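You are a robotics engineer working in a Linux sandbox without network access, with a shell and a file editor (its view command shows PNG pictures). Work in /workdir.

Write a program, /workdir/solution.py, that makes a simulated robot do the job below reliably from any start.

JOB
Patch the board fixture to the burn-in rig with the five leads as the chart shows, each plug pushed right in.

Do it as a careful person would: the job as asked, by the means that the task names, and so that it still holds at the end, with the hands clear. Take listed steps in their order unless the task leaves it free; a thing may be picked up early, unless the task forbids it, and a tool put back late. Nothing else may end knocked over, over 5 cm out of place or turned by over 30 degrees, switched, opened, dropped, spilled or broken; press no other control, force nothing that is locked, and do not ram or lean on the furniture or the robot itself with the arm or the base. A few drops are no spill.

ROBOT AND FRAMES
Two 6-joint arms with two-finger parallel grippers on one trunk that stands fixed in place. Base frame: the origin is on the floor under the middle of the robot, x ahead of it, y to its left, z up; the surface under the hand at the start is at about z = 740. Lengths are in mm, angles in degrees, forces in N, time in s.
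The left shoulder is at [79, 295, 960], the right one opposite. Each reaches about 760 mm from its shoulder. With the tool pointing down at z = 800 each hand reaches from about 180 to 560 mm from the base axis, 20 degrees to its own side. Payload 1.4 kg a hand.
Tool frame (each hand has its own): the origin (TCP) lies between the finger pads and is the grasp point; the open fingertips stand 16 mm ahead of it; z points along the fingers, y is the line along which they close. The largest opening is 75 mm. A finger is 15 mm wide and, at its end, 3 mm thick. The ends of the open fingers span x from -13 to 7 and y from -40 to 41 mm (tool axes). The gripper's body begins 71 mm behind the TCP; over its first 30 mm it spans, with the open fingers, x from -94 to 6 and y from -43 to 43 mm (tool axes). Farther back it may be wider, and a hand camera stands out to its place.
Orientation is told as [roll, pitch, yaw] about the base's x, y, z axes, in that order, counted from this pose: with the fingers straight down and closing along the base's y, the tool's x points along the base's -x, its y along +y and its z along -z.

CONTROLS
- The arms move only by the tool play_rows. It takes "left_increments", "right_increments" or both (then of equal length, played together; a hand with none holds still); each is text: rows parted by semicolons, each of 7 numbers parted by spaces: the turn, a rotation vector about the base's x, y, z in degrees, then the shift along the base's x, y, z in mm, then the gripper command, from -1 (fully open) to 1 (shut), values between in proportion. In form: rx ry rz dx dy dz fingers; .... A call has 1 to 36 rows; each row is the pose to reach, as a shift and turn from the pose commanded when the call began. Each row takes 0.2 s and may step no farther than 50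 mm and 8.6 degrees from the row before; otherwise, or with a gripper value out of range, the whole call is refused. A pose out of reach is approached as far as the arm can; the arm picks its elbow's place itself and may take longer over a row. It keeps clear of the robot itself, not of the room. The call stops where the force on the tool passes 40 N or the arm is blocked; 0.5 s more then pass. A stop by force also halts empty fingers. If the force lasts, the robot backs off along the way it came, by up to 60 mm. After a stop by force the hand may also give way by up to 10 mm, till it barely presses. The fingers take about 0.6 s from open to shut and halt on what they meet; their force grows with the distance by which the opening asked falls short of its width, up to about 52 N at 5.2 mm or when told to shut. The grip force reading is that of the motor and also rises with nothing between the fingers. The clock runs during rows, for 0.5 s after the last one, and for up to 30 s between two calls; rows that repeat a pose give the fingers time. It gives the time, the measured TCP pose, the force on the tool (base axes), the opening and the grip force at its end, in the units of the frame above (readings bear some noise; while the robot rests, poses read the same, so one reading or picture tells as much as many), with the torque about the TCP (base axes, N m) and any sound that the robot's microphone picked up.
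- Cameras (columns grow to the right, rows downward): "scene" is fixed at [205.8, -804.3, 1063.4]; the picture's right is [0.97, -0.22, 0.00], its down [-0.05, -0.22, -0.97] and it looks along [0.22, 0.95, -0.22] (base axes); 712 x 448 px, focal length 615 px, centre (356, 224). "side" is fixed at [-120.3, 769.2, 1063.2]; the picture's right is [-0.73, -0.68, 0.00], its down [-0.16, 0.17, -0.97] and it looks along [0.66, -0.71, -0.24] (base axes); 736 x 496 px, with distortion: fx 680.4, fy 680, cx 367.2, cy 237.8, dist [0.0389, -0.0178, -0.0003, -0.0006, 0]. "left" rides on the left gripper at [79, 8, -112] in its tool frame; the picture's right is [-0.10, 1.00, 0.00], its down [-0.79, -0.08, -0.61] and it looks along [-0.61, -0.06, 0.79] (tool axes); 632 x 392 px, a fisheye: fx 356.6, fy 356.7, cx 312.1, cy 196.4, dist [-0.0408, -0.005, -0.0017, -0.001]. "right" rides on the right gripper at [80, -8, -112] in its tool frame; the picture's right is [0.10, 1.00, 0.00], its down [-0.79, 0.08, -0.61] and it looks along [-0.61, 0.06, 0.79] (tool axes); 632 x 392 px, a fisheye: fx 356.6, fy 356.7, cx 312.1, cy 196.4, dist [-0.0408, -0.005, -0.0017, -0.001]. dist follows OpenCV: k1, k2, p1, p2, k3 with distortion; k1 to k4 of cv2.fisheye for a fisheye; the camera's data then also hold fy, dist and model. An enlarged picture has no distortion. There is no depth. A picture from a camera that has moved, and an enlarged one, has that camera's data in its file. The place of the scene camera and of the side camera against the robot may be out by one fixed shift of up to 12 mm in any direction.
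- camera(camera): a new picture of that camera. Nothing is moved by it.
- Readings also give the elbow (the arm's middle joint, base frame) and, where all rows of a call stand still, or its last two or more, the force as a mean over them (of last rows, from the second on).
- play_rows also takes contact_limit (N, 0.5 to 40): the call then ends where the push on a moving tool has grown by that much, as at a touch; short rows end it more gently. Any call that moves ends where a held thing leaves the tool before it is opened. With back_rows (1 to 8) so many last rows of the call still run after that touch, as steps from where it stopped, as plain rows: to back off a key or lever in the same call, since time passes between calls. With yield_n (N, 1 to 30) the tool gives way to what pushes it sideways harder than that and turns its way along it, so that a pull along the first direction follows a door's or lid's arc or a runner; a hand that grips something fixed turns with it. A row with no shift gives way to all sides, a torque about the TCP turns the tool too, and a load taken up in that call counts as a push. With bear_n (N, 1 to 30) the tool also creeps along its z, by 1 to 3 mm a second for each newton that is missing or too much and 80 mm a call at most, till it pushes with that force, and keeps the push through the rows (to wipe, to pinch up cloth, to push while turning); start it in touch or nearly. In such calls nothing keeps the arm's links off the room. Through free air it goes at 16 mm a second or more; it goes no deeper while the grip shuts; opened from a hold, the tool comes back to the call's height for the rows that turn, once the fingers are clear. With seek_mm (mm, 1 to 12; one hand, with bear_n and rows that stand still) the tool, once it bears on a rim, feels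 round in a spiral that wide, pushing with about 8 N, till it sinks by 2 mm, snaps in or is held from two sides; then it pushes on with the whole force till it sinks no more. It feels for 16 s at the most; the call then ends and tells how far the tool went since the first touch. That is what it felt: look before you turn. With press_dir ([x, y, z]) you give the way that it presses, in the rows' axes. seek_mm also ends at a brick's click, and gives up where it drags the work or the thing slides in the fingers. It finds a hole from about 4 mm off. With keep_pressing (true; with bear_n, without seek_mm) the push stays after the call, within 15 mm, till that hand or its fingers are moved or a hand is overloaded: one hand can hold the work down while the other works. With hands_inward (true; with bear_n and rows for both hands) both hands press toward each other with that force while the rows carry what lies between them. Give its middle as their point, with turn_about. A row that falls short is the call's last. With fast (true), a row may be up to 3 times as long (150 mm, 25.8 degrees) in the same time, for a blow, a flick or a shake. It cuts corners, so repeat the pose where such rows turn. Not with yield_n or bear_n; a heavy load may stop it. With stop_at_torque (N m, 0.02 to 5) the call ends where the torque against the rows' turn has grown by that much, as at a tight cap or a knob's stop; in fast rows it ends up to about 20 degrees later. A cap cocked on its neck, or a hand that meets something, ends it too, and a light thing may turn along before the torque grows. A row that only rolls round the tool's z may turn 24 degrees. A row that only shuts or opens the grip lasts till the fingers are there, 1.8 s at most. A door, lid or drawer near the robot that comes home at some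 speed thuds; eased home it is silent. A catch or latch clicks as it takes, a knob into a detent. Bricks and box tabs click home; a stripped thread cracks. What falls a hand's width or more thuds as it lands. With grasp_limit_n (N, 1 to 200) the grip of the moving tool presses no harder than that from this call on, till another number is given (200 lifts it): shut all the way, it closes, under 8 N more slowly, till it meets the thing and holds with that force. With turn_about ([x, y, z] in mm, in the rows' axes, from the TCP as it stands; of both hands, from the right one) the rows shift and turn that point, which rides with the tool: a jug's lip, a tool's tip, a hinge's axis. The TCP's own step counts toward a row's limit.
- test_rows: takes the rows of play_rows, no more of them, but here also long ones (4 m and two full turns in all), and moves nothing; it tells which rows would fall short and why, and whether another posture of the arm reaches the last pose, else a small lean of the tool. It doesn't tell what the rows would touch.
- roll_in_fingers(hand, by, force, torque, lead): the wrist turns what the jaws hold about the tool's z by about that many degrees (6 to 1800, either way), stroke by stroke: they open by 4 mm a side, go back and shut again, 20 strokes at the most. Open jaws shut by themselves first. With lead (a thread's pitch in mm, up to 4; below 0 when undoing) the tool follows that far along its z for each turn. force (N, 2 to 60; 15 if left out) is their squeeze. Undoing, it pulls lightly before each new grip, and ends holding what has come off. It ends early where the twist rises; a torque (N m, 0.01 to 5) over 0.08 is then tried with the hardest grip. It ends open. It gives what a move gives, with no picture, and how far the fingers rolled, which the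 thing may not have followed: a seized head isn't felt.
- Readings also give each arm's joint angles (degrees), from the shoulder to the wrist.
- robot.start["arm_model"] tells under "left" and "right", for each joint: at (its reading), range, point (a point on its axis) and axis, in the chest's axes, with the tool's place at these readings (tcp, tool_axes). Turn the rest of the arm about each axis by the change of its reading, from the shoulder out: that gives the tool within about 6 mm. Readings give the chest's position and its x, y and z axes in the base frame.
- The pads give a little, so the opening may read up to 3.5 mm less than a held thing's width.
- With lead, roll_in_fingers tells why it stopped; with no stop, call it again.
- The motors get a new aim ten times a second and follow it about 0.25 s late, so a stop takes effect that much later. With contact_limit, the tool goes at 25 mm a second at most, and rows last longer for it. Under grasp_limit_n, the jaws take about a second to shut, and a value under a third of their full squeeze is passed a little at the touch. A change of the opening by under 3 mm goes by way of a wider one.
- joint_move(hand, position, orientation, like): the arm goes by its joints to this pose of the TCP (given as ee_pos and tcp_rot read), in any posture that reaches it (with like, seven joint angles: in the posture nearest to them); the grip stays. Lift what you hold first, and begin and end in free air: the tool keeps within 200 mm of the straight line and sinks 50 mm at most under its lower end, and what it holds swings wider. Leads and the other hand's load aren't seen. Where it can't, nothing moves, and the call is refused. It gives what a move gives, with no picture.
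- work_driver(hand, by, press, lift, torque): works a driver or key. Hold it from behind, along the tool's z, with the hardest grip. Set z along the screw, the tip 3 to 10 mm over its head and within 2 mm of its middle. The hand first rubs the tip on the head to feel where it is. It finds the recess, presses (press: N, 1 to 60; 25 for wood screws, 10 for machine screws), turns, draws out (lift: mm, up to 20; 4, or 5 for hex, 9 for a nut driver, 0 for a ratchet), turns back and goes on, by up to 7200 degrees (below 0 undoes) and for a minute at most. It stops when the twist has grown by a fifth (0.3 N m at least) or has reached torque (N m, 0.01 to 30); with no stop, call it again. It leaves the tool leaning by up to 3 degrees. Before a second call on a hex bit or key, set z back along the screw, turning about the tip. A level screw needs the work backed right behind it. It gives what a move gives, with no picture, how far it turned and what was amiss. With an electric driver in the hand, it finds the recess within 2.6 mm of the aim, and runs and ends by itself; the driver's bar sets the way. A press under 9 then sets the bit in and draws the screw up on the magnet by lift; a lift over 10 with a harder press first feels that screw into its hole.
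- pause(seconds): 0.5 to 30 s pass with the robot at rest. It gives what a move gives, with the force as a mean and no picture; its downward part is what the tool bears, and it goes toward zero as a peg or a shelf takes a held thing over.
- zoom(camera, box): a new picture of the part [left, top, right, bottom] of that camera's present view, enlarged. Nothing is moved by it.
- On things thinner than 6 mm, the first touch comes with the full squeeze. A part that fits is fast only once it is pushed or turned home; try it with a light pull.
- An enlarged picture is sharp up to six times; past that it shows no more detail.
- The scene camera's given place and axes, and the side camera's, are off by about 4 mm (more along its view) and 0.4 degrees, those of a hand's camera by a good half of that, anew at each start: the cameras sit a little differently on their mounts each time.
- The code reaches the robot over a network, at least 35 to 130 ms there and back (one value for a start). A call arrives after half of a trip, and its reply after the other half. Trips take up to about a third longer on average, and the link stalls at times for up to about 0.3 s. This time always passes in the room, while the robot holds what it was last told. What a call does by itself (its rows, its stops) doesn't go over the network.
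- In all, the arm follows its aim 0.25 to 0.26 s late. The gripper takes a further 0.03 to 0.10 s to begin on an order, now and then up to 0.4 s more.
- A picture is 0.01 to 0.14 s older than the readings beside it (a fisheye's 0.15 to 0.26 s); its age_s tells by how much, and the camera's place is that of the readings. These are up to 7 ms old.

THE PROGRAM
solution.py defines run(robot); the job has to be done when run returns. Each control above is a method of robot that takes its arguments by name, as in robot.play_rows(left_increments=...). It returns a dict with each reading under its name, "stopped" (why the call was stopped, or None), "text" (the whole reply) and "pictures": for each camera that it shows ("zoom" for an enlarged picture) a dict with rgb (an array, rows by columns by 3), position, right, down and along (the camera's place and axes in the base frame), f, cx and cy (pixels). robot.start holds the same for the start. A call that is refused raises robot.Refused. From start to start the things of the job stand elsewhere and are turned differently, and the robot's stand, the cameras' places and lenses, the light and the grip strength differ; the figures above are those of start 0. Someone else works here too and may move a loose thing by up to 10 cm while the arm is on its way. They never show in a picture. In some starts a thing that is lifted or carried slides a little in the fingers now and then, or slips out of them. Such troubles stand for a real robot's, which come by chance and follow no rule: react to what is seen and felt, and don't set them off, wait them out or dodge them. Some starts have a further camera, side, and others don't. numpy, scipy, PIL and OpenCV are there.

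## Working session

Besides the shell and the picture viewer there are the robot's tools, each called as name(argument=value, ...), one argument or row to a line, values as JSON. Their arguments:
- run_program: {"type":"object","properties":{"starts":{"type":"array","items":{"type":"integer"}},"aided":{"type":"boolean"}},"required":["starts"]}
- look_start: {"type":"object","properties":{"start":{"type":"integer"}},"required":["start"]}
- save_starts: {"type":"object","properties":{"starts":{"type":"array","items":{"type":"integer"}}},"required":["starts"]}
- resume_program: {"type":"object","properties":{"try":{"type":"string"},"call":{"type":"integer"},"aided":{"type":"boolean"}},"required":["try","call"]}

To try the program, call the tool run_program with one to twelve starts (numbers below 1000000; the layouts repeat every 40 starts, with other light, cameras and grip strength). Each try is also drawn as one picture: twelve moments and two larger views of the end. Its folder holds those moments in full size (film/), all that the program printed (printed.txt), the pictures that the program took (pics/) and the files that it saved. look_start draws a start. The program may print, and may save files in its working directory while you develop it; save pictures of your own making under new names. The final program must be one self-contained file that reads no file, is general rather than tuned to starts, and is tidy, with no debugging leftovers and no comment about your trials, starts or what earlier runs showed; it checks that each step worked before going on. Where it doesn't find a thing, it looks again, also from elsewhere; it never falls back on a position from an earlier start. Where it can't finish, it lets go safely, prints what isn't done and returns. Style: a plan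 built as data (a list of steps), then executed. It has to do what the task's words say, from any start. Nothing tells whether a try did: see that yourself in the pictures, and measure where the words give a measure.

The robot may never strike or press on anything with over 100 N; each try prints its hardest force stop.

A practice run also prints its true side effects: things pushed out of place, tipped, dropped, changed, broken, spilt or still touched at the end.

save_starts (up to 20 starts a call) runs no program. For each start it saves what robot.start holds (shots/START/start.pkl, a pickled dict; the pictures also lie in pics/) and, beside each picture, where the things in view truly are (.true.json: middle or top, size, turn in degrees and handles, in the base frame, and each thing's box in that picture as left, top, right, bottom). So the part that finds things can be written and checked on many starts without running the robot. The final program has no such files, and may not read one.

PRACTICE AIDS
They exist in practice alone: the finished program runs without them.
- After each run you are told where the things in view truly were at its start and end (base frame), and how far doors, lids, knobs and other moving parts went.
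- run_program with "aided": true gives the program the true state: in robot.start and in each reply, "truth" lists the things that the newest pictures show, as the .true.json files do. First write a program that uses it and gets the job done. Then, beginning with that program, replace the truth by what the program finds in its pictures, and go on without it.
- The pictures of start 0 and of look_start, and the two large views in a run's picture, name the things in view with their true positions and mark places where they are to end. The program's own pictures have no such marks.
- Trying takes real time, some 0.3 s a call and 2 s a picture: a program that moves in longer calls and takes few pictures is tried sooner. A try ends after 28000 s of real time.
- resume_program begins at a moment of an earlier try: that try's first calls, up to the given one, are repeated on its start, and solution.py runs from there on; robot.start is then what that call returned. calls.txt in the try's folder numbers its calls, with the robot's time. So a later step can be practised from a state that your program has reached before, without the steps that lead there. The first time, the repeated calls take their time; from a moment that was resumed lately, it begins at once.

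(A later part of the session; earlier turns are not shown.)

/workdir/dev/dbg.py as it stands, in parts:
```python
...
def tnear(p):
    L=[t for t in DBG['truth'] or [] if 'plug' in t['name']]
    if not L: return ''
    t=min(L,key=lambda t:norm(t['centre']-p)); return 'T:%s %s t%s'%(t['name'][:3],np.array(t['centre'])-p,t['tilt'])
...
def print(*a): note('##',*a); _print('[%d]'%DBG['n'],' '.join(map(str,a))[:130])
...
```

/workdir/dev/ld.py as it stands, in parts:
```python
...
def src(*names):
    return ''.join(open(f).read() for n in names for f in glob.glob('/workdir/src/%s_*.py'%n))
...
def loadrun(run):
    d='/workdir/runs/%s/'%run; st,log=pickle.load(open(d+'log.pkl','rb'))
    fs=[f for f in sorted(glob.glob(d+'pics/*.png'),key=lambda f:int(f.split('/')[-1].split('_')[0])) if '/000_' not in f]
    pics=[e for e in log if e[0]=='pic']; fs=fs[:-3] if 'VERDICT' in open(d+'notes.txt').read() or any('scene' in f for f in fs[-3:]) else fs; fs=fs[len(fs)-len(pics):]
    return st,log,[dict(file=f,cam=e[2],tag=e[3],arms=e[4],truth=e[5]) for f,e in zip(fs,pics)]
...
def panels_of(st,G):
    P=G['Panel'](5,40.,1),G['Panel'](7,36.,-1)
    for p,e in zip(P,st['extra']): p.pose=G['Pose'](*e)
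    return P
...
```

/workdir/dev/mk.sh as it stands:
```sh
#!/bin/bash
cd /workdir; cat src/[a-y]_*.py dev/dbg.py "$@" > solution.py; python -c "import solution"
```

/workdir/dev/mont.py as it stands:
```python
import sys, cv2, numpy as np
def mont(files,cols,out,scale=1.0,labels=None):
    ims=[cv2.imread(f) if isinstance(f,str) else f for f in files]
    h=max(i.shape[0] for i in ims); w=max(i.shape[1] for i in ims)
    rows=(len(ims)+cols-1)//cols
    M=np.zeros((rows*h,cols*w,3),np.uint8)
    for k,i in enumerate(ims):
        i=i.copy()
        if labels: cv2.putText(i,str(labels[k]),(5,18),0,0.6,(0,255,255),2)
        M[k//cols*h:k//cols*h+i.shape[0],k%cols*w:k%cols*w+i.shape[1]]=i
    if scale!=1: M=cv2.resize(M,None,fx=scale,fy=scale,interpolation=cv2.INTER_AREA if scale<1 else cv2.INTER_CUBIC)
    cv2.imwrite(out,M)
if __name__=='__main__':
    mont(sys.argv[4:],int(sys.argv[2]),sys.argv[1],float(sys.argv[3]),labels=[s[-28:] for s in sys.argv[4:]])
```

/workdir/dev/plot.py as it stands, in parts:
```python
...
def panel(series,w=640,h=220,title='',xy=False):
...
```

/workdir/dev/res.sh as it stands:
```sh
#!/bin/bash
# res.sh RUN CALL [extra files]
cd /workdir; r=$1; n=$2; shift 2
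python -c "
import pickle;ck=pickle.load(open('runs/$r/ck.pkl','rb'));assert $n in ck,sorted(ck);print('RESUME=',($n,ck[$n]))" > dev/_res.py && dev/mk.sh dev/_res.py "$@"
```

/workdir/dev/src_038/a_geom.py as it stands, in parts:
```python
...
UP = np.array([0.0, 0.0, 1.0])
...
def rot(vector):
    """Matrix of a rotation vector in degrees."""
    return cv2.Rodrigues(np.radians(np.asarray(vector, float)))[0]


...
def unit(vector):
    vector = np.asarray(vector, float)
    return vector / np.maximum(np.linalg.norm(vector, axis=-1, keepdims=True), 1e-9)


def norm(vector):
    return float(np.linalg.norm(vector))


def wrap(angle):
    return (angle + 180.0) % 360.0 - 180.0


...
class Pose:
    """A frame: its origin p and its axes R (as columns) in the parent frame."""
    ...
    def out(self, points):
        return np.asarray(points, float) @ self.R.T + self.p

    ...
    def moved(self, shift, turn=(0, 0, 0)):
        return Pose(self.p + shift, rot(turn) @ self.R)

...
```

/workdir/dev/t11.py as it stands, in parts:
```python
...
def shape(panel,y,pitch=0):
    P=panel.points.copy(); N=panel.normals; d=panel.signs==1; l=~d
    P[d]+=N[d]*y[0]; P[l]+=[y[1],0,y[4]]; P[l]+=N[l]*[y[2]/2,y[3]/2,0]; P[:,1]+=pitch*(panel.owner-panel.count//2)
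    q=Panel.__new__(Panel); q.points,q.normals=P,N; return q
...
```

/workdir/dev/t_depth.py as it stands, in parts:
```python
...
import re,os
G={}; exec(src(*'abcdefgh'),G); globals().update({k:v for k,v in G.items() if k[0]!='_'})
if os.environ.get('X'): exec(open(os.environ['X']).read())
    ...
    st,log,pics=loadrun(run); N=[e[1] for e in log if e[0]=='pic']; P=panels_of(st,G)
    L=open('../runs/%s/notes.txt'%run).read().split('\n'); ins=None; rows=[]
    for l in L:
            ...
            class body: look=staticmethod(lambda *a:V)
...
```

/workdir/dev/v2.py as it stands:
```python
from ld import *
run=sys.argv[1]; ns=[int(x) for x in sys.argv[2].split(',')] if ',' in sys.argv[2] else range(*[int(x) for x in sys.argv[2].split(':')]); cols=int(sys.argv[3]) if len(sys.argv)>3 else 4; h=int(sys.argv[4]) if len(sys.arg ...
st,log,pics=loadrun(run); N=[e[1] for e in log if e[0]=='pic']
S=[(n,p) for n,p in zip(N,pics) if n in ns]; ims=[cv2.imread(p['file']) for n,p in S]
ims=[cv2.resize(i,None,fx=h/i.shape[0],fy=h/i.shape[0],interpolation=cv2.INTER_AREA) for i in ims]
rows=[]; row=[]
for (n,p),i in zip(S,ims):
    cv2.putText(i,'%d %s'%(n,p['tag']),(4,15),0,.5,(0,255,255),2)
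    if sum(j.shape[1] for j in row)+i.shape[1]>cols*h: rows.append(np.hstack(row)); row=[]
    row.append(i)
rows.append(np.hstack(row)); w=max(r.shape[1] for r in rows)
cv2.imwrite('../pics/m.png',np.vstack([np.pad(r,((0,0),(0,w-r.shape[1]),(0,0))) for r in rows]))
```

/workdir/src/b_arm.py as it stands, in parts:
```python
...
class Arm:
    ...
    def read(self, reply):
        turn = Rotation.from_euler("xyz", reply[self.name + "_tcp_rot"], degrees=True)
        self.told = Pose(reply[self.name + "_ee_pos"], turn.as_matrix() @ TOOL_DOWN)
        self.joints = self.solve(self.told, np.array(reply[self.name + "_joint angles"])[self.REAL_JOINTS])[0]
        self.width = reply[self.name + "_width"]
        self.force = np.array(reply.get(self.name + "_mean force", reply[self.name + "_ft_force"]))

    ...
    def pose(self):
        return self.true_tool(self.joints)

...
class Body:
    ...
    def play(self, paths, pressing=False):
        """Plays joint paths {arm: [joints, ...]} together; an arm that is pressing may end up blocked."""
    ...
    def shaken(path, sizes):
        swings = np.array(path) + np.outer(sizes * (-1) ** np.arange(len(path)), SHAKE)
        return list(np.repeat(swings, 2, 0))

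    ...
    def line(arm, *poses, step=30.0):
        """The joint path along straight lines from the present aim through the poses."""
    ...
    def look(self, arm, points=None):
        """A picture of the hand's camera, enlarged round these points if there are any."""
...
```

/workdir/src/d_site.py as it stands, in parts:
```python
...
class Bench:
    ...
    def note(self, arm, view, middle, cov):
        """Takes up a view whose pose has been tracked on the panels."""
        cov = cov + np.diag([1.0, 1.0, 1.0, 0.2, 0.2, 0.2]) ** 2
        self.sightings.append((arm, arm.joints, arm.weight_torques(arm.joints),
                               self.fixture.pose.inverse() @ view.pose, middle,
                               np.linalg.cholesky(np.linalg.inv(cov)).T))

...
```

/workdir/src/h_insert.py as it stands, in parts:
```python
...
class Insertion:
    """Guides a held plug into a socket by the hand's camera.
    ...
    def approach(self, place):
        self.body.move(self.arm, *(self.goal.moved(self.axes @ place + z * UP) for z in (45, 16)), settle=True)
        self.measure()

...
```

```bash
cd /workdir/dev; cut -c1-150 ../runs/041_start8/notes.txt | tail -n +11;  cut -c1-150 ../runs/042_start15/notes.txt | tail -n +7; python v2.py 041_start8 226:302 8 200; cp ../pics/m.png ../pics/m1.png; python v2.py 042_start15 500:600 8 200; cat > cat2.py <<'E'
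import cv2,numpy as np
a,b=cv2.imread('../pics/m1.png'),cv2.imread('../pics/m.png'); w=max(a.shape[1],b.shape[1])
cv2.imwrite('../pics/m.png',np.vstack([np.pad(r,((0,0),(0,w-r.shape[1]),(0,0))) for r in (a,b)]))
E
python cat2.py
```

```text
 227   tip [-2.8 -6.4 13.3] tr0.79 ps0.76 [-0.6  0.1 14.5] a54 s0 r0 F [-1.  -0.8  0.1] T:blu [-10.9 -16.7  28.1] t3
 229   tip [-2.  -1.4 -0.5] tr0.66 ps0.67 [-0.8  0.1 14.9] a54 s0 r0 F [-0.2 -0.6  1.1] T:blu [ -6.9 -12.7  14.1] t2
 231   tip [ 3.9 -0.3 -3. ] tr0.66 ps0.75 [-1.7  0.  15.8] a54 s0 r0 F [-2.1 -0.9  1.5] T:blu [ -2.9 -15.7  11.1] t3
 233   tip [ 2.   0.  -9.1] tr0.72 ps0.83 [-1.1  0.1 15.1] a54 s0 r0 F [-1.4 -0.3  8.6] T:blu [ -2.9 -14.7   5.1] t2
 235   tip [  1.5  -0.1 -10.6] tr0.72 ps0.77 [-0.7  0.  14.7] a54 s0 r0 F [-2.4  0.8  9.6] T:blu [ -2.9 -14.7   3.1] t2
 237   tip [  2.2   0.2 -11.6] tr0.66 ps0.63 [-1.5  0.1 15.3] a54 s0 r0 F [-3.6 -0.4 12.7] T:blu [ -2.9 -14.7   2.1] t2
 239   tip [  3.1   0.  -11.5] tr0.64 ps0.73 [-2.1  0.1 15.9] a54 s0 r-0 F [-4.5 -0.6  4.8] T:blu [ -2.9 -14.7   2.1] t2
 240  RAKE 1
 242   tip [14.4 15.4 11.2] tr0.76 ps0.93 [-1.1  0.  15.5] a54 s0 r0 F [-0.7 -0.3  0.2] T:blu [ 16.1 -11.7  26.1] t3
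 246   tip [-1.9 -2.5 -0.1] tr0.66 ps0.73 [-0.8  0.1 14.8] a54 s0 r0 F [ 0.6 -0.7  0.6] T:blu [ -7.9 -13.7  14.1] t2
 248   tip [ 2.9 -0.2 -3.8] tr0.64 ps0.69 [-0.7  0.1 14.7] a54 s0 r-0 F [-2.4 -0.6  1.5] T:blu [ -2.9 -15.7  11.1] t3
 250   tip [ 1.6  0.1 -9.4] tr0.67 ps0.80 [-0.8  0.1 14.8] a54 s0 r-1 F [-2.7  0.5  8.6] T:blu [ -2.9 -14.7   5.1] t2
 252   tip [  1.7   0.  -11.3] tr0.68 ps0.80 [-1.1  0.  15.1] a54 s-0 r-1 F [-3.8 -1.  10. ] T:blu [ -2.9 -14.7   2.1] t2
 254   tip [  2.5  -0.  -11.7] tr0.63 ps0.77 [-1.8 -0.  15.5] a54 s-0 r-1 F [-1.8 -1.  12.9] T:blu [ -2.9 -14.7   2.1] t2
 256   tip [  3.    0.2 -11.8] tr0.65 ps0.77 [-2. -0. 16.] a54 s-0 r-2 F [-2.2 -0.2  4.2] T:blu [ -2.9 -14.7   2.1] t2
 257  RAKE -1
 259   tip [14.3 13.  13.7] tr0.73 ps0.93 [-1.1  0.  15.4] a54 s0 r-2 F [ 0.3 -0.9  0.4] T:blu [ 15.1 -13.7  28.1] t3
 263   tip [-4.2 -0.  -0.8] tr0.65 ps0.69 [-0.2  0.1 14.3] a54 s0 r-2 F [-1.6 -0.9  0.6] T:blu [ -7.9 -10.7  14.1] t2
 265   tip [ 2.4 -0.1 -3.4] tr0.62 ps0.69 [-0.6  0.1 14.5] a54 s0 r-2 F [-3.1 -0.1  1.3] T:blu [ -2.9 -15.7  11.1] t3
 267   tip [ 1.6 -0.1 -9.3] tr0.60 ps0.90 [-0.6  0.1 14.6] a54 s0 r-2 F [-1.7  0.3  7.3] T:blu [ -2.9 -14.7   5.1] t2
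 269   tip [  1.9  -0.1 -11.3] tr0.63 ps0.77 [-1.   0.  14.9] a54 s-0 r-2 F [-3.2 -0.4 10.6] T:blu [ -2.9 -14.7   3.1] t2
 270   STOP None [('heard', 'snap')]
 271   STOP stopped in row 10 (left hand): the arm was blocked; the commanded pose is now the measured one []
 273   tip [  1.7   0.2 -13.6] tr0.61 ps0.73 [-0.8  0.1 14.7] a54 s-0 r-2 F [-3.8 -0.3  5.3] T:blu [ -2.9 -14.7   0.1] t2
 279 ## T:blu [ -3.9 -14.7   1.1] t1
 503 CONNECT_FIXTURE white
 506   tip [ 0.5 -1.9  9.7] tr0.70 ps0.87 [ 3.   0.1 14.8] a55 s0 r-2 F [-1.2  1.1 -0.3] T:whi [-8.4  4.9 25. ] t2
 508   tip [-3.3  1.3 -0.2] tr0.68 ps0.80 [ 3.2  0.1 14.5] a55 s0 r-2 F [-1.2  1.8  0.3] T:whi [-10.4   8.9  15. ] t2
 510   tip [ 0.8 -0.1 -3.2] tr0.70 ps0.84 [ 3.2  0.2 14.6] a55 s0 r-2 F [-3.4  0.7  1.9] T:whi [-7.4  5.9 12. ] t3
 512   tip [ 0.3  0.3 -9.3] tr0.69 ps0.87 [ 3.3  0.3 14.4] a55 s0 r-3 F [-1.6  1.2  8.8] T:whi [-7.4  6.9  6. ] t2
 514   tip [  0.5   0.1 -10. ] tr0.69 ps0.93 [ 3.1  0.2 14.6] a55 s0 r-2 F [-2.6  0.8 11.2] T:whi [-7.4  6.9  5. ] t2
 515   STOP None [('heard', 'snap')]
 516   STOP stopped in row 10 (left hand): the arm was blocked; the commanded pose is now the measured one []
 518   tip [ -0.8   0.3 -14.3] tr0.73 ps0.80 [ 4.5  0.3 13.3] a55 s0 r-1 F [-3.3  1.3  3.2] T:whi [-8.4  6.9  1. ] t1
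 524 ## T:whi [-8.4  6.9  1. ] t1
```

View /workdir/pics/m.png

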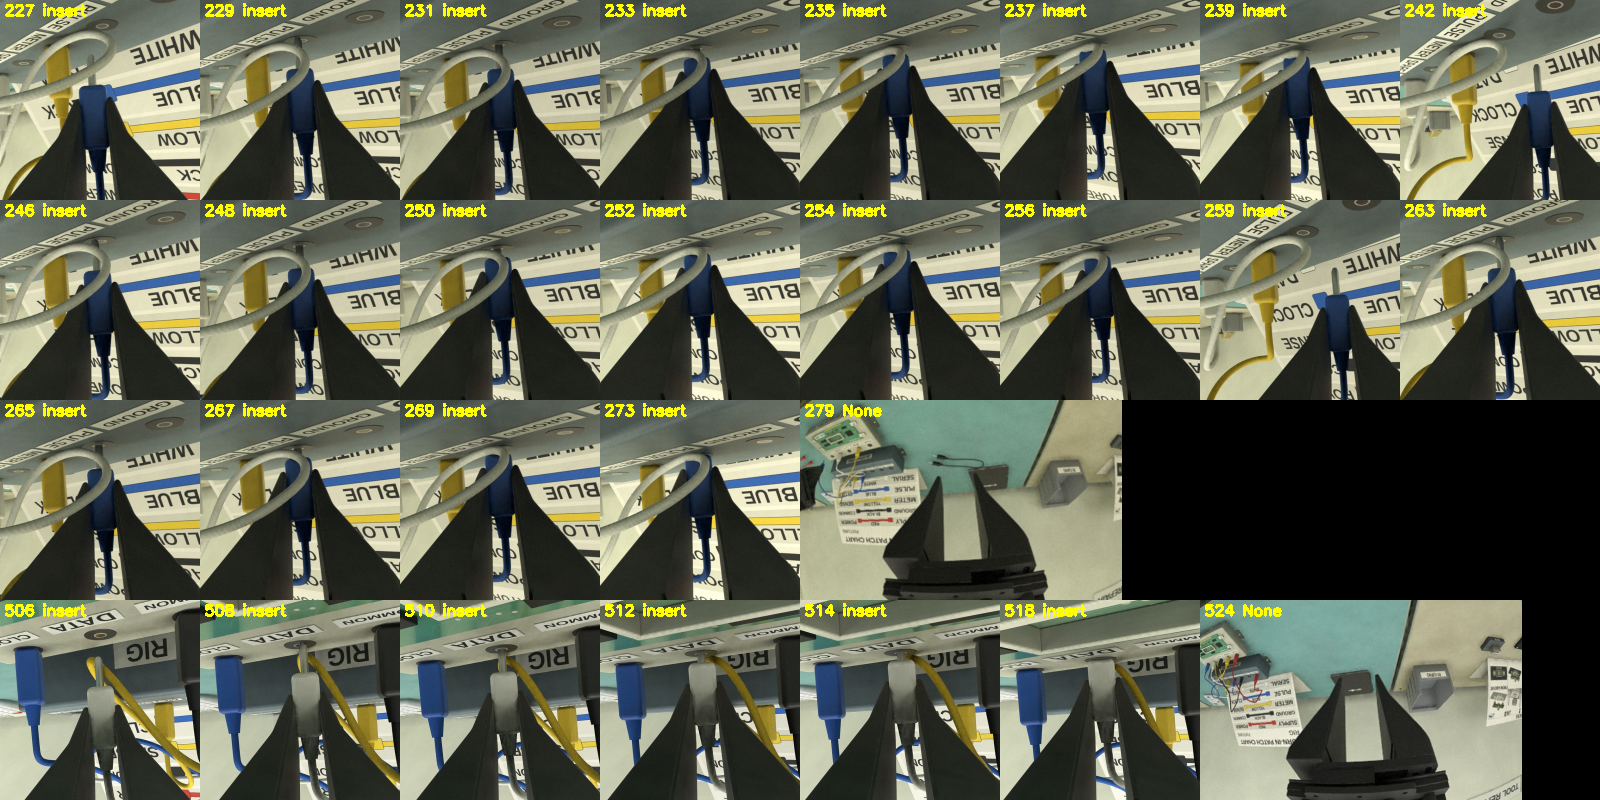

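```bash
cd /workdir/dev; cat > x8.py <<'E'
def _run2(s):
    s.approach(np.zeros(3))
    def go(pts,z=0,look=True):
        for u,v,*h in pts:
            pl=s.axes.T@s.panel.pose.R@np.array([u,v,h[0] if h else z],float)
            path=s.body.line(s.arm,G0.moved(s.axes@pl),step=5); s.body.play({s.arm:s.body.shaken(path,.9)+path[-1:]*2},pressing=True)
            if look:
                DBG['tag']='%d,%d'%(u,v); s.body.look(s.arm,[(s.arm.pose@s.arm.plug).out(-36*UP),s.socket-8*UP,s.socket+55*s.axes[:,1],s.socket-55*s.axes[:,1]])
                note(u,v,[t['centre'] for t in DBG['truth'] if t['name']=='white lead'],tnear(s.socket))
    G0=s.goal
    go([(0,0,30)]); go([(24,0,30),(24,0,0)],look=False)
    go([(24,0),(0,-13),(-20,-13),(-40,-30),(-20,-13),(0,0)]); go([(0,0,30)])
    go([(-25,-10,30),(-25,-10,0)],look=False)
    go([(-25,-10),(0,-10),(20,-10),(40,-10),(0,0)]); go([(0,0,30)])
    go([(-25,-10,30),(-25,-10,0)],look=False)
    go([(-10,0),(0,25),(0,50),(0,0)]); go([(0,0,30)])
    raise Halt
Insertion.run=_run2
E
./res.sh 039_start8 221 dev/x8.py
```

```text
(no output)
```

resume_program(
  try="039_start8",
  call=221,
  aided=true,
)

```text
start 8: the program ran to its end; ended at 644 s after 50 calls; force stops 0; side effects: patch blue lead a is still touched; patch blue lead b is still touched; picture: runs/043_start8/film.png
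truly, at the start (base frame, mm): red lead middle [457.0, -336.0, 743.0]; red plug middle [473.0, -233.0, 746.0], turned -35.0 degrees; red plug middle [429.0, -236.0, 746.0], turned -28.0 degrees; black lead middle [667.0, 357.0, 743.0]; black plug middle [642.0, 254.0, 746.0], turned -156.0 degrees; black plug middle [606.0, 278.0, 746.0], turned -115.0 degrees; yellow lead middle [341.0, 340.0, 743.0]; yellow plug middle [397.0, 254.0, 746.0], turned -45.0 degrees; yellow plug middle [356.0, 238.0, 746.0], turned -73.0 degrees; blue lead middle [475.0, 340.0, 743.0]; blue plug middle [481.0, 237.0, 746.0], turned -92.0 degrees; blue plug middle [438.0, 244.0, 746.0], turned -126.0 degrees; white lead middle [546.0, -316.0, 743.0]; white plug middle [584.0, -220.0, 746.0], turned -68.0 degrees; white plug middle [540.0, -213.0, 746.0], turned -64.0 degrees
truly, at the end (base frame, mm): red lead middle [457.0, -336.0, 743.0]; red plug middle [473.0, -233.0, 746.0], turned -35.0 degrees; red plug middle [429.0, -236.0, 746.0], turned -28.0 degrees; black lead middle [667.0, 357.0, 743.0]; black plug middle [642.0, 254.0, 746.0], turned -156.0 degrees; black plug middle [606.0, 278.0, 746.0], turned -115.0 degrees; yellow lead middle [495.0, 2.0, 879.0]; yellow plug middle [555.0, -16.0, 808.0], turned 135.0 degrees; yellow plug middle [453.0, 60.0, 784.0], turned -132.0 degrees; blue lead middle [507.0, -54.0, 886.0]; blue plug middle [408.0, -39.0, 844.0], turned -159.0 degrees; blue plug middle [549.0, 22.0, 834.0], turned 135.0 degrees; white lead middle [523.0, -15.0, 828.0]; white plug middle [453.0, -20.0, 784.0], turned 21.0 degrees; white plug middle [555.0, -88.0, 808.0], turned -46.0 degrees; patch chart middle [741.0, -34.0, 873.0], turned -94.0 degrees
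```

```bash
cd /workdir/dev; cut -c1-150 ../runs/043_start8/notes.txt | tail -n +11; python v2.py 043_start8 228:302 7 228
```

```text
 227   tip [-2.7 -5.8 14.8] tr0.76 ps0.75 [-0.4  0.1 14.3] a54 s0 r-0 F [-0.3 -0.6  0.3] T:blu [ -9.9 -16.7  29.1] t3
 229 0 0 [[521.0, -15.0, 828.0]] T:blu [ -9.9 -15.7  42.1] t3
 233 24 0 [[521.0, -15.0, 828.0]] T:blu [ 18.1 -14.7  31.1] t2
 235 0 -13 [[521.0, -15.0, 828.0]] T:blu [  4.1 -20.7  26.1] t1
 237 -20 -13 [[517.0, -13.0, 829.0]] T:blu [-16.9 -23.7  26.1] t1
 239 -40 -30 [[513.0, -14.0, 830.0]] T:yel [ -3.9 -50.7  12.1] t0
 241 -20 -13 [[515.0, -14.0, 830.0]] T:blu [-24.9 -26.7  29.1] t1
 243 0 0 [[522.0, -15.0, 828.0]] T:blu [ -4.9 -19.7  32.1] t1
 245 0 0 [[521.0, -15.0, 828.0]] T:blu [ -9.9 -14.7  38.1] t3
 249 -25 -10 [[521.0, -15.0, 828.0]] T:blu [-28.9 -23.7  31.1] t2
 251 0 -10 [[521.0, -15.0, 828.0]] T:blu [ -5.9 -24.7  33.1] t1
 253 20 -10 [[521.0, -15.0, 828.0]] T:blu [ 16.1 -27.7  32.1] t1
 255 40 -10 [[521.0, -15.0, 828.0]] T:yel [ -3.9 -50.7  12.1] t0
 257 0 0 [[521.0, -15.0, 828.0]] T:blu [  4.1 -14.7  26.1] t1
 259 0 0 [[521.0, -15.0, 828.0]] T:blu [ -6.9 -10.7  40.1] t3
 263 -10 0 [[521.0, -15.0, 828.0]] T:blu [-14.9 -12.7  30.1] t1
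 265 0 25 [[523.0, -15.0, 828.0]] T:blu [-3.9  7.3 31.1] t1
 267 0 50 [[523.0, -15.0, 828.0]] T:blu [-3.9 23.3 26.1] t1
 269 0 0 [[523.0, -15.0, 828.0]] T:blu [ -4.9 -16.7  33.1] t1
 271 0 0 [[523.0, -15.0, 828.0]] T:blu [ -9.9 -12.7  38.1] t3
```

View /workdir/pics/m.png

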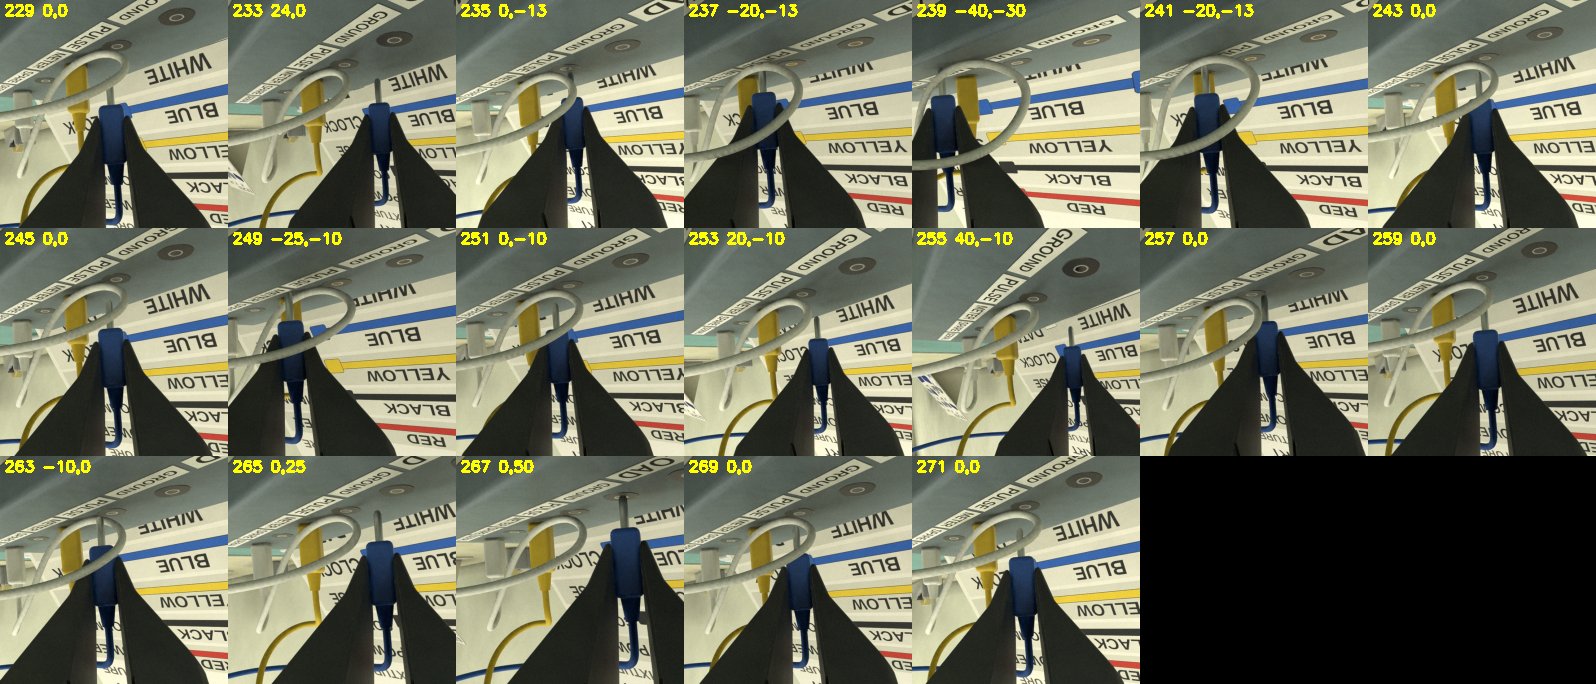

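```bash
cd /workdir/dev; cat > t_twist.py <<'E'
from ld import *
import re
G={}; exec(src(*'abcdefgh'),G); globals().update({k:v for k,v in G.items() if k[0]!='_'})
def carry(a,b):
    c=np.cross(a,b); return rot(unit(c)*np.degrees(np.arctan2(norm(c),a@b)))
def ang(u,v,ax): return np.degrees(np.arctan2(np.cross(u,v)@ax,u@v))
rows=[]
for run in sorted(sum((glob.glob('../runs/%s*'%a) for a in sys.argv[1:]),[])):
    run=run.split('/')[-1]; st,log,pics=loadrun(run); N=[e[1] for e in log if e[0]=='pic']; P=panels_of(st,G)
    L=open('../runs/%s/notes.txt'%run).read().split('\n'); S={}; col=None
    for l in L:
        m=re.match(r' *(\d+) (CONNECT_\w+|SHARE|FETCH) (\w+)',l)
        if m: col=m[3]; stage=m[2]; S.setdefault(col,{})
        m=re.match(r' *(\d+)  held (\w+)',l)
        if m and stage=='SHARE': S[col]['held']=int(m[1]),m[2]
        m=re.match(r' *(\d+)   tip',l)
        if m: S[col][stage]=int(m[1])
    for col,s in S.items():
        if len(s)<3: continue
        n,low=s['held']; top='left' if low=='right' else 'right'; A=pics[N.index(n)]['arms']; nxt=pics[N.index(n)+1]['arms']
        T=Pose(*A[top]['tool'])@Pose(*A[top]['plug']); B=Pose(*A[low]['tool'])@Pose(*nxt[low]['plug'])
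        ty=Pose(*A[top]['tool']).R[:,1]; by=Pose(*A[low]['tool']).R[:,1]
        y=carry(-UP,B.R[:,2])@carry(-T.R[:,2],-UP)@ty; c0=ang(y,by,B.R[:,2])   # low hand against top hand, about the way down the cable
        E={}
        for k in ('CONNECT_RIG','CONNECT_FIXTURE'):
            p=pics[N.index(s[k])]; a=p['arms'][p['cam']]; E[p['cam']]=(Pose(*a['tool']),(Pose(*a['tool'])@Pose(*a['plug'])).p,k[8])
        d=unit((E[low][1]-E[top][1])*[1,1,0]); y=carry(d,-UP)@carry(UP,d)@E[top][0].R[:,1]; c1=ang(y,E[low][0].R[:,1],-UP)
        tw=wrap(c1-c0)
        # lean at the first sight after release and at the last
        sight=[t['centre'] for k,p in zip(N,pics) if k>s['CONNECT_FIXTURE']+5 and p['tag'] in('search','lying') for t in p['truth'] or [] if t['name']==col+' lead']
        pl=[t['centre'] for k,p in zip(N,pics) if k>s['CONNECT_FIXTURE']+1 for t in p['truth'] or [] if t['name']==col+' plug']
        pl=[c for c in pl if c[2]<811]
        if not sight or not pl: continue
        r=[c for c in pl if c[2]>800]; f=[c for c in pl if c[2]<800]
        if not r or not f: continue
        r,f=np.array(r[-1]),np.array(f[-1]); nrm=np.cross(UP,unit((r-f)*[1,1,0])); lean=[((np.array(c)-(r+f)/2)@nrm,c[2]) for c in (sight[0],sight[-1])]
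        rows.append((tw,*lean[0],*lean[1],c0,c1,run,col,'top '+top,E[top][2]))
rows.sort()
for r in rows: print('tw %4.0f lean %4.0f z%.0f  later %4.0f z%.0f  c0 %4.0f c1 %4.0f'%r[:7],*r[7:])
E
python t_twist.py 036 039
```

```text
tw -173 lean  -33 z870  later  -46 z841  c0  125 c1  -48 036_start0 yellow top left R
tw -173 lean  -21 z879  later  -21 z879  c0  124 c1  -49 039_start8 yellow top left R
tw -172 lean  -25 z876  later  -25 z876  c0  127 c1  -45 036_start26 yellow top left R
tw -171 lean  -34 z824  later  -35 z823  c0  124 c1  -47 039_start40 yellow top left R
tw -171 lean  -35 z859  later  -39 z853  c0  126 c1  -44 039_start54 yellow top left R
tw -170 lean  -31 z881  later  -31 z881  c0 -124 c1   65 036_start0 black top right F
tw -170 lean  -39 z825  later  -39 z825  c0  124 c1  -46 036_start14 yellow top left R
tw -170 lean  -35 z856  later  -44 z838  c0  125 c1  -45 039_start50 yellow top left R
tw -169 lean   31 z825  later   31 z825  c0 -125 c1   66 036_start10 black top right F
tw -169 lean  -26 z875  later  -40 z844  c0  124 c1  -44 036_start10 yellow top left R
tw -168 lean  -40 z834  later  -39 z833  c0  124 c1  -44 039_start66 yellow top left R
tw -166 lean  -30 z881  later  -30 z881  c0 -126 c1   68 036_start14 black top right F
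tw -164 lean    0 z807  later    0 z807  c0  124 c1  -40 036_start3 white top left R
tw -132 lean  -51 z851  later  -52 z843  c0 -125 c1  103 039_start8 blue top right F
tw -128 lean   24 z818  later   23 z813  c0 -127 c1  105 036_start10 blue top right F
tw -114 lean   16 z884  later   19 z882  c0  124 c1   10 039_start15 black top left F
tw -103 lean   18 z887  later   15 z882  c0 -156 c1  101 036_start3 blue top right F
tw  -75 lean  -45 z826  later  -46 z820  c0  125 c1   49 036_start6 blue top left F
tw  -75 lean   -6 z885  later  -25 z841  c0  125 c1   51 039_start15 blue top left F
tw  -63 lean  -48 z867  later  -53 z854  c0  125 c1   63 039_start50 black top left R
tw  -62 lean  -26 z881  later  -26 z881  c0  124 c1   62 036_start26 black top left R
tw  -61 lean  -51 z864  later  -51 z864  c0  127 c1   66 036_start3 black top left R
tw  -59 lean  -39 z879  later  -39 z879  c0  126 c1   67 039_start54 black top left R
tw  -59 lean  -53 z849  later  -53 z849  c0  125 c1   66 039_start66 black top left R
tw  -59 lean  -31 z880  later  -31 z880  c0  126 c1   68 039_start40 black top left R
tw  -57 lean  -52 z851  later  -52 z851  c0  125 c1   68 039_start8 black top left R
tw  -29 lean  -54 z850  later  -54 z850  c0  127 c1   98 036_start26 blue top left R
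tw  -27 lean  -56 z844  later  -56 z844  c0  126 c1   99 039_start66 blue top left R
tw  -23 lean  -54 z855  later  -53 z855  c0  126 c1  103 036_start0 blue top left R
tw  -23 lean  -22 z884  later  -39 z847  c0  123 c1  100 039_start50 blue top left R
tw  -22 lean   -4 z887  later   -1 z881  c0  125 c1  103 039_start54 blue top left R
tw  -22 lean  -12 z886  later  -15 z886  c0  125 c1  103 036_start14 blue top left R
tw  -21 lean  -55 z843  later  -55 z843  c0  127 c1  106 039_start40 blue top left R
tw   27 lean   20 z888  later   20 z888  c0 -127 c1 -100 036_start6 yellow top right R
tw   75 lean  -35 z853  later  -34 z847  c0 -124 c1  -49 036_start3 yellow top right F
tw   83 lean   -2 z886  later   34 z831  c0 -126 c1  -43 039_start40 white top right F
tw   86 lean    2 z810  later    0 z810  c0 -124 c1  -38 036_start26 white top right F
tw   86 lean   42 z829  later   43 z826  c0 -126 c1  -39 039_start8 white top right F
tw   87 lean   -2 z886  later   47 z847  c0 -125 c1  -38 039_start50 white top right F
tw   88 lean    2 z887  later  -17 z881  c0 -126 c1  -38 036_start10 white top right F
tw   88 lean   15 z829  later   22 z826  c0 -124 c1  -36 039_start66 white top right F
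tw   89 lean    1 z886  later   30 z875  c0 -127 c1  -37 039_start54 white top right F
tw  127 lean   47 z829  later   47 z829  c0 -125 c1    2 036_start6 red top right R
tw  128 lean   34 z877  later   34 z877  c0 -126 c1    2 039_start15 red top right R
tw  135 lean  -30 z820  later  -30 z820  c0  124 c1 -101 039_start15 yellow top left F
tw  136 lean   49 z825  later   49 z825  c0 -125 c1   12 036_start6 black top right R
tw  158 lean  -55 z839  later  -55 z840  c0  161 c1  -40 036_start0 white top left R
tw  168 lean  -50 z839  later  -50 z839  c0  154 c1  -38 036_start14 white top left R
```

```bash
cd /workdir; wc -l src/*.py; cat dev/mk.sh; ls runs | tail -20
```

```text
  153 src/a_geom.py
  275 src/b_arm.py
  200 src/c_board.py
  147 src/d_site.py
  124 src/e_plug.py
   67 src/f_chart.py
   68 src/g_search.py
  171 src/h_insert.py
  536 src/i_job.py
   29 src/j_run.py
 1770 total
#!/bin/bash
cd /workdir; cat src/[a-y]_*.py dev/dbg.py "$@" > solution.py; python -c "import solution"
034_start14
035_start14
036_start0
036_start10
036_start14
036_start26
036_start3
036_start6
037_start3
038_start0
039_start15
039_start40
039_start50
039_start54
039_start66
039_start8
040_start8
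041_start8
042_start15
043_start8
```

```bash
cd /workdir; cat src/h_insert.py
```

```text
# ---------------------------------------------------------------- holding and plugging in

SLANT = 55.0    # between the fingers and a plug that is held for plugging in


def held_pose(angle):
    """The place in the tool for a plug whose pin makes this angle with the fingers."""
    return Pose([-0.5, 0, 10 + 0.13 * abs(90 - abs(angle))], rot([0, angle, 0]))


def held_angle(arm):
    return float(np.degrees(np.arctan2(arm.plug.R[0, 2], arm.plug.R[2, 2])))


def holds_well(arm):
    """Whether the hand holds a plug so that it can push it right in."""
    if not arm.plug or arm.misses > 1:
        return False
    corner = arm.plug.into([6, 0, 16])
    return -15 < held_angle(arm) - SLANT < 9 and -6 < corner[2] < Plug.FRONT - 1 and abs(corner[0]) < 14


def grasp(plug, across, angle=SLANT):
    """The tool's pose for taking a plug with the fingers closing along across."""
    return Pose(plug.p, plug_axes(plug.R[:, 2], across)) @ held_pose(angle).inverse()


def upright(plug, tip, yaw):
    """The tool's pose at which a plug held thus points straight down with its tip here."""
    axes = slanted(yaw, SLANT)
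    axes = rot(np.degrees(np.cross(axes @ plug.R[:, 2], -UP))) @ axes
    return Pose(tip - axes @ plug.out(Plug.TIP * UP), axes)


def find_in_hand(arm, view, guess, reach):
    """The pose in the tool of the plug between the fingers, the share of it that was found and its score."""
    middle, axes = guess.p * [1, 0, 1], plug_axes(guess.R[:, 2] * [1, 0, 1], np.array([0, 1.0, 0]))
    twist = max(0.0, np.degrees(np.arcsin(min(1, (arm.width + 1.05) / 16.97))) - 45)
    poses = [arm.mount.inverse() @ Pose(middle + depth * unit(middle - arm.mount.p), axes @ rot(roll * UP))
             for depth in (-4, 0, 4) for roll in (twist, -twist)]
    pose, share, score = best_fit(view, poses, reach, (3, 3, 3, 2, 0.7, 2), Plug.ENDS)
    return arm.mount @ pose, share, score


class Insertion:
    """Guides a held plug into a socket by the hand's camera.

    The camera tells the tip's distance only roughly, so the tip is set down short of the hole
    and drawn lightly along the line of sight till it drops in.
    """

    STEPS, IN_HOLE, PINCHING, HOME = 17, -2.1, -10.6, -13.0
    # The pin's way for raking a cable aside: toward the other row of sockets, and along its own.
    RAKE = np.array([[-24, 0], [-8, 8], [0, 13], [20, 13], [40, 30], [20, 13], [0, 13], [-2, 4]])
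    # Where each sweep ends, ahead of the socket and beside it, and the force on the tip.
    SWEEPS = ((8, 0, 1), (-5, 0, 1.3), (10, 0.9, 1), (-7, -0.9, 1.3), (12, 0, 1.6), (-9, 1.7, 1.3),
              (12, -1.7, 1.3), (-11, 0, 1.6), (14, 0, 2))

    def __init__(self, body, arm, panel, index, yaw):
        self.body, self.arm, self.panel, self.socket = body, arm, panel, panel.socket(index)
        self.axes, self.slack, self.tracked = rot([0, 0, yaw]), None, False
        self.goal = upright(arm.plug, self.socket, yaw)

    def follow_plug(self, view, parts):
        """Keeps up with the plug's place in the fingers."""
        arm = self.arm
        pose, share = fit_plug(view, arm.mount.inverse() @ arm.plug, (1, 1, 1, 1, 0.3, 2), parts)
        arm.plug = arm.mount @ pose
        if share < 0.6 and parts == Plug.ENDS:
            other, better, _ = find_in_hand(arm, view, arm.plug, 12)
            if better > max(share + 0.1, 0.5):
                arm.plug = other
                if not holds_well(arm):
                    raise Trouble("the plug has slid in the fingers")

    def measure(self, in_hole=False):
        """Where the tip is from the socket's mouth: ahead, beside and above. Renews the goal."""
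        arm, beside = self.arm, 45 * self.axes[:, 1]
        view = self.body.look(arm, [(arm.pose @ arm.plug).out(-36 * UP), self.socket - 8 * UP,
                                    self.socket + beside, self.socket - beside])
        self.follow_plug(view, Plug.IN_SOCKET if in_hole else Plug.ENDS)
        told, held = view.pose, arm.mount.inverse() @ arm.plug
        guess = told @ (self.slack or Pose())
        starts, fits = [(guess, 3), (guess, 10)], []
        if in_hole:
            miss = (guess @ held).out(Plug.TIP * UP) - self.socket
            starts[1:] = [(guess.moved(depth * UP - miss), 1) for depth in (-14, -11, -8)]
        for view.pose, reach in starts:
            share = track(view, [self.panel], reach, (reach + 1, 4, reach + 1, 0.5, 0.5, 0.5), min(reach, 2))[0]
            fits.append((share, told.inverse() @ view.pose))
            if share > 0.5 and not in_hole:
                break
        share, slack = max(fits, key=lambda fit: fit[0])
        self.tracked = share > 0.5
        if self.tracked:
            self.slack = slack
        if not self.slack:
            raise Trouble("the socket is not in sight")
        plug = told @ self.slack @ held
        miss = plug.out(Plug.TIP * UP) - self.socket
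        self.goal = swung(arm.pose, np.r_[-miss, np.degrees(np.cross(plug.R[:, 2], -UP))],
                          (arm.pose @ arm.plug).out(Plug.TIP * UP))
        return miss @ self.axes

    def stroke(self, start, end, forces):
        """Takes the tip from one place to another while it presses down with these forces."""
        arm, path = self.arm, []
        for place, force in zip(np.linspace(start, end, len(forces)), forces):
            joints = arm.reach(self.goal.moved(self.axes @ place), arm.aim)
            path.append(arm.pushing(joints, arm.plug.out(Plug.TIP * UP), -force * UP))
        self.body.play({arm: self.body.shaken(path, 0.9) + path[-1:] * 2}, pressing=True)

    def approach(self, place):
        self.body.move(self.arm, *(self.goal.moved(self.axes @ place + z * UP) for z in (45, 16)), settle=True)
        self.measure()

    def rake(self, side):
        """Comes down outside any loop of cable that lies round the socket, and pushes it aside with the pin."""
        way = self.panel.inward * np.c_[self.RAKE * [1, side], np.zeros(len(self.RAKE))] @ self.panel.pose.R.T @ self.axes
        self.approach(way[0])
        way = [way[0] + 16 * UP, *(way + 3 * UP)]
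        path = self.body.line(self.arm, *(self.goal.moved(self.axes @ place) for place in way), step=5)
        self.body.play({self.arm: self.body.shaken(path, 0.9)}, pressing=True)
        return way[-1]

    def find_hole(self, start):
        """Sets the tip down and sweeps till it drops in. Gives where it then is."""
        place = np.array([-1.0, 0, -2])
        self.stroke(start, place, np.clip(np.linspace(-2, 1, self.STEPS), 0, 1))
        tip = self.measure()
        for ahead, beside, force in self.SWEEPS:
            if tip[2] < self.IN_HOLE:
                break
            start, place = place, np.array([ahead, np.clip(place[1] + 0.7 * (beside - tip[1]), -5, 5), -2])
            self.stroke(start, place, [force + (tip[2] > 1)] * self.STEPS)
            tip = self.measure()
        return tip

    def push_home(self, tip, wary):
        """Pushes ever harder till the plug snaps in, and tells whether it is right down.

        A wary push ends early where a cable may lie between the plug and the panel.
        """
        for force in (6, 8, 11, 14, 18, 22):
            home = [*tip[:2], -16]
            self.stroke(tip, home, [force] * 10)
            if "snap" in self.body.heard:
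                self.stroke(home, home, [force + 3] * 4)
                break
            tip = self.measure(in_hole=True)
            if tip[2] > 2 * self.IN_HOLE or wary and force > 8 and tip[2] < self.PINCHING:
                break
        self.stroke(home, home, [2] * 6)
        depth = self.measure(in_hole=True)[2]
        return depth < self.HOME if self.tracked else "snap" in self.body.heard and force < 14

    def run(self):
        for side, wary in ((0, True), (self.arm.side, True), (-self.arm.side, False)):
            self.body.heard = ""
            if side:
                tip = self.find_hole(self.rake(side))
            else:
                self.approach(np.zeros(3))
                tip = self.find_hole(np.array([-1.0, 0, 11]))
            if tip[2] < self.IN_HOLE and self.push_home(tip, wary):
                return
            self.stroke(tip * [1, 1, 0], tip * [1, 1, 0] + 20 * UP, np.linspace(0, -2 - 12 * ("snap" in self.body.heard), 8))
        self.arm.misses += 1
        raise Trouble("the plug did not go in")
```

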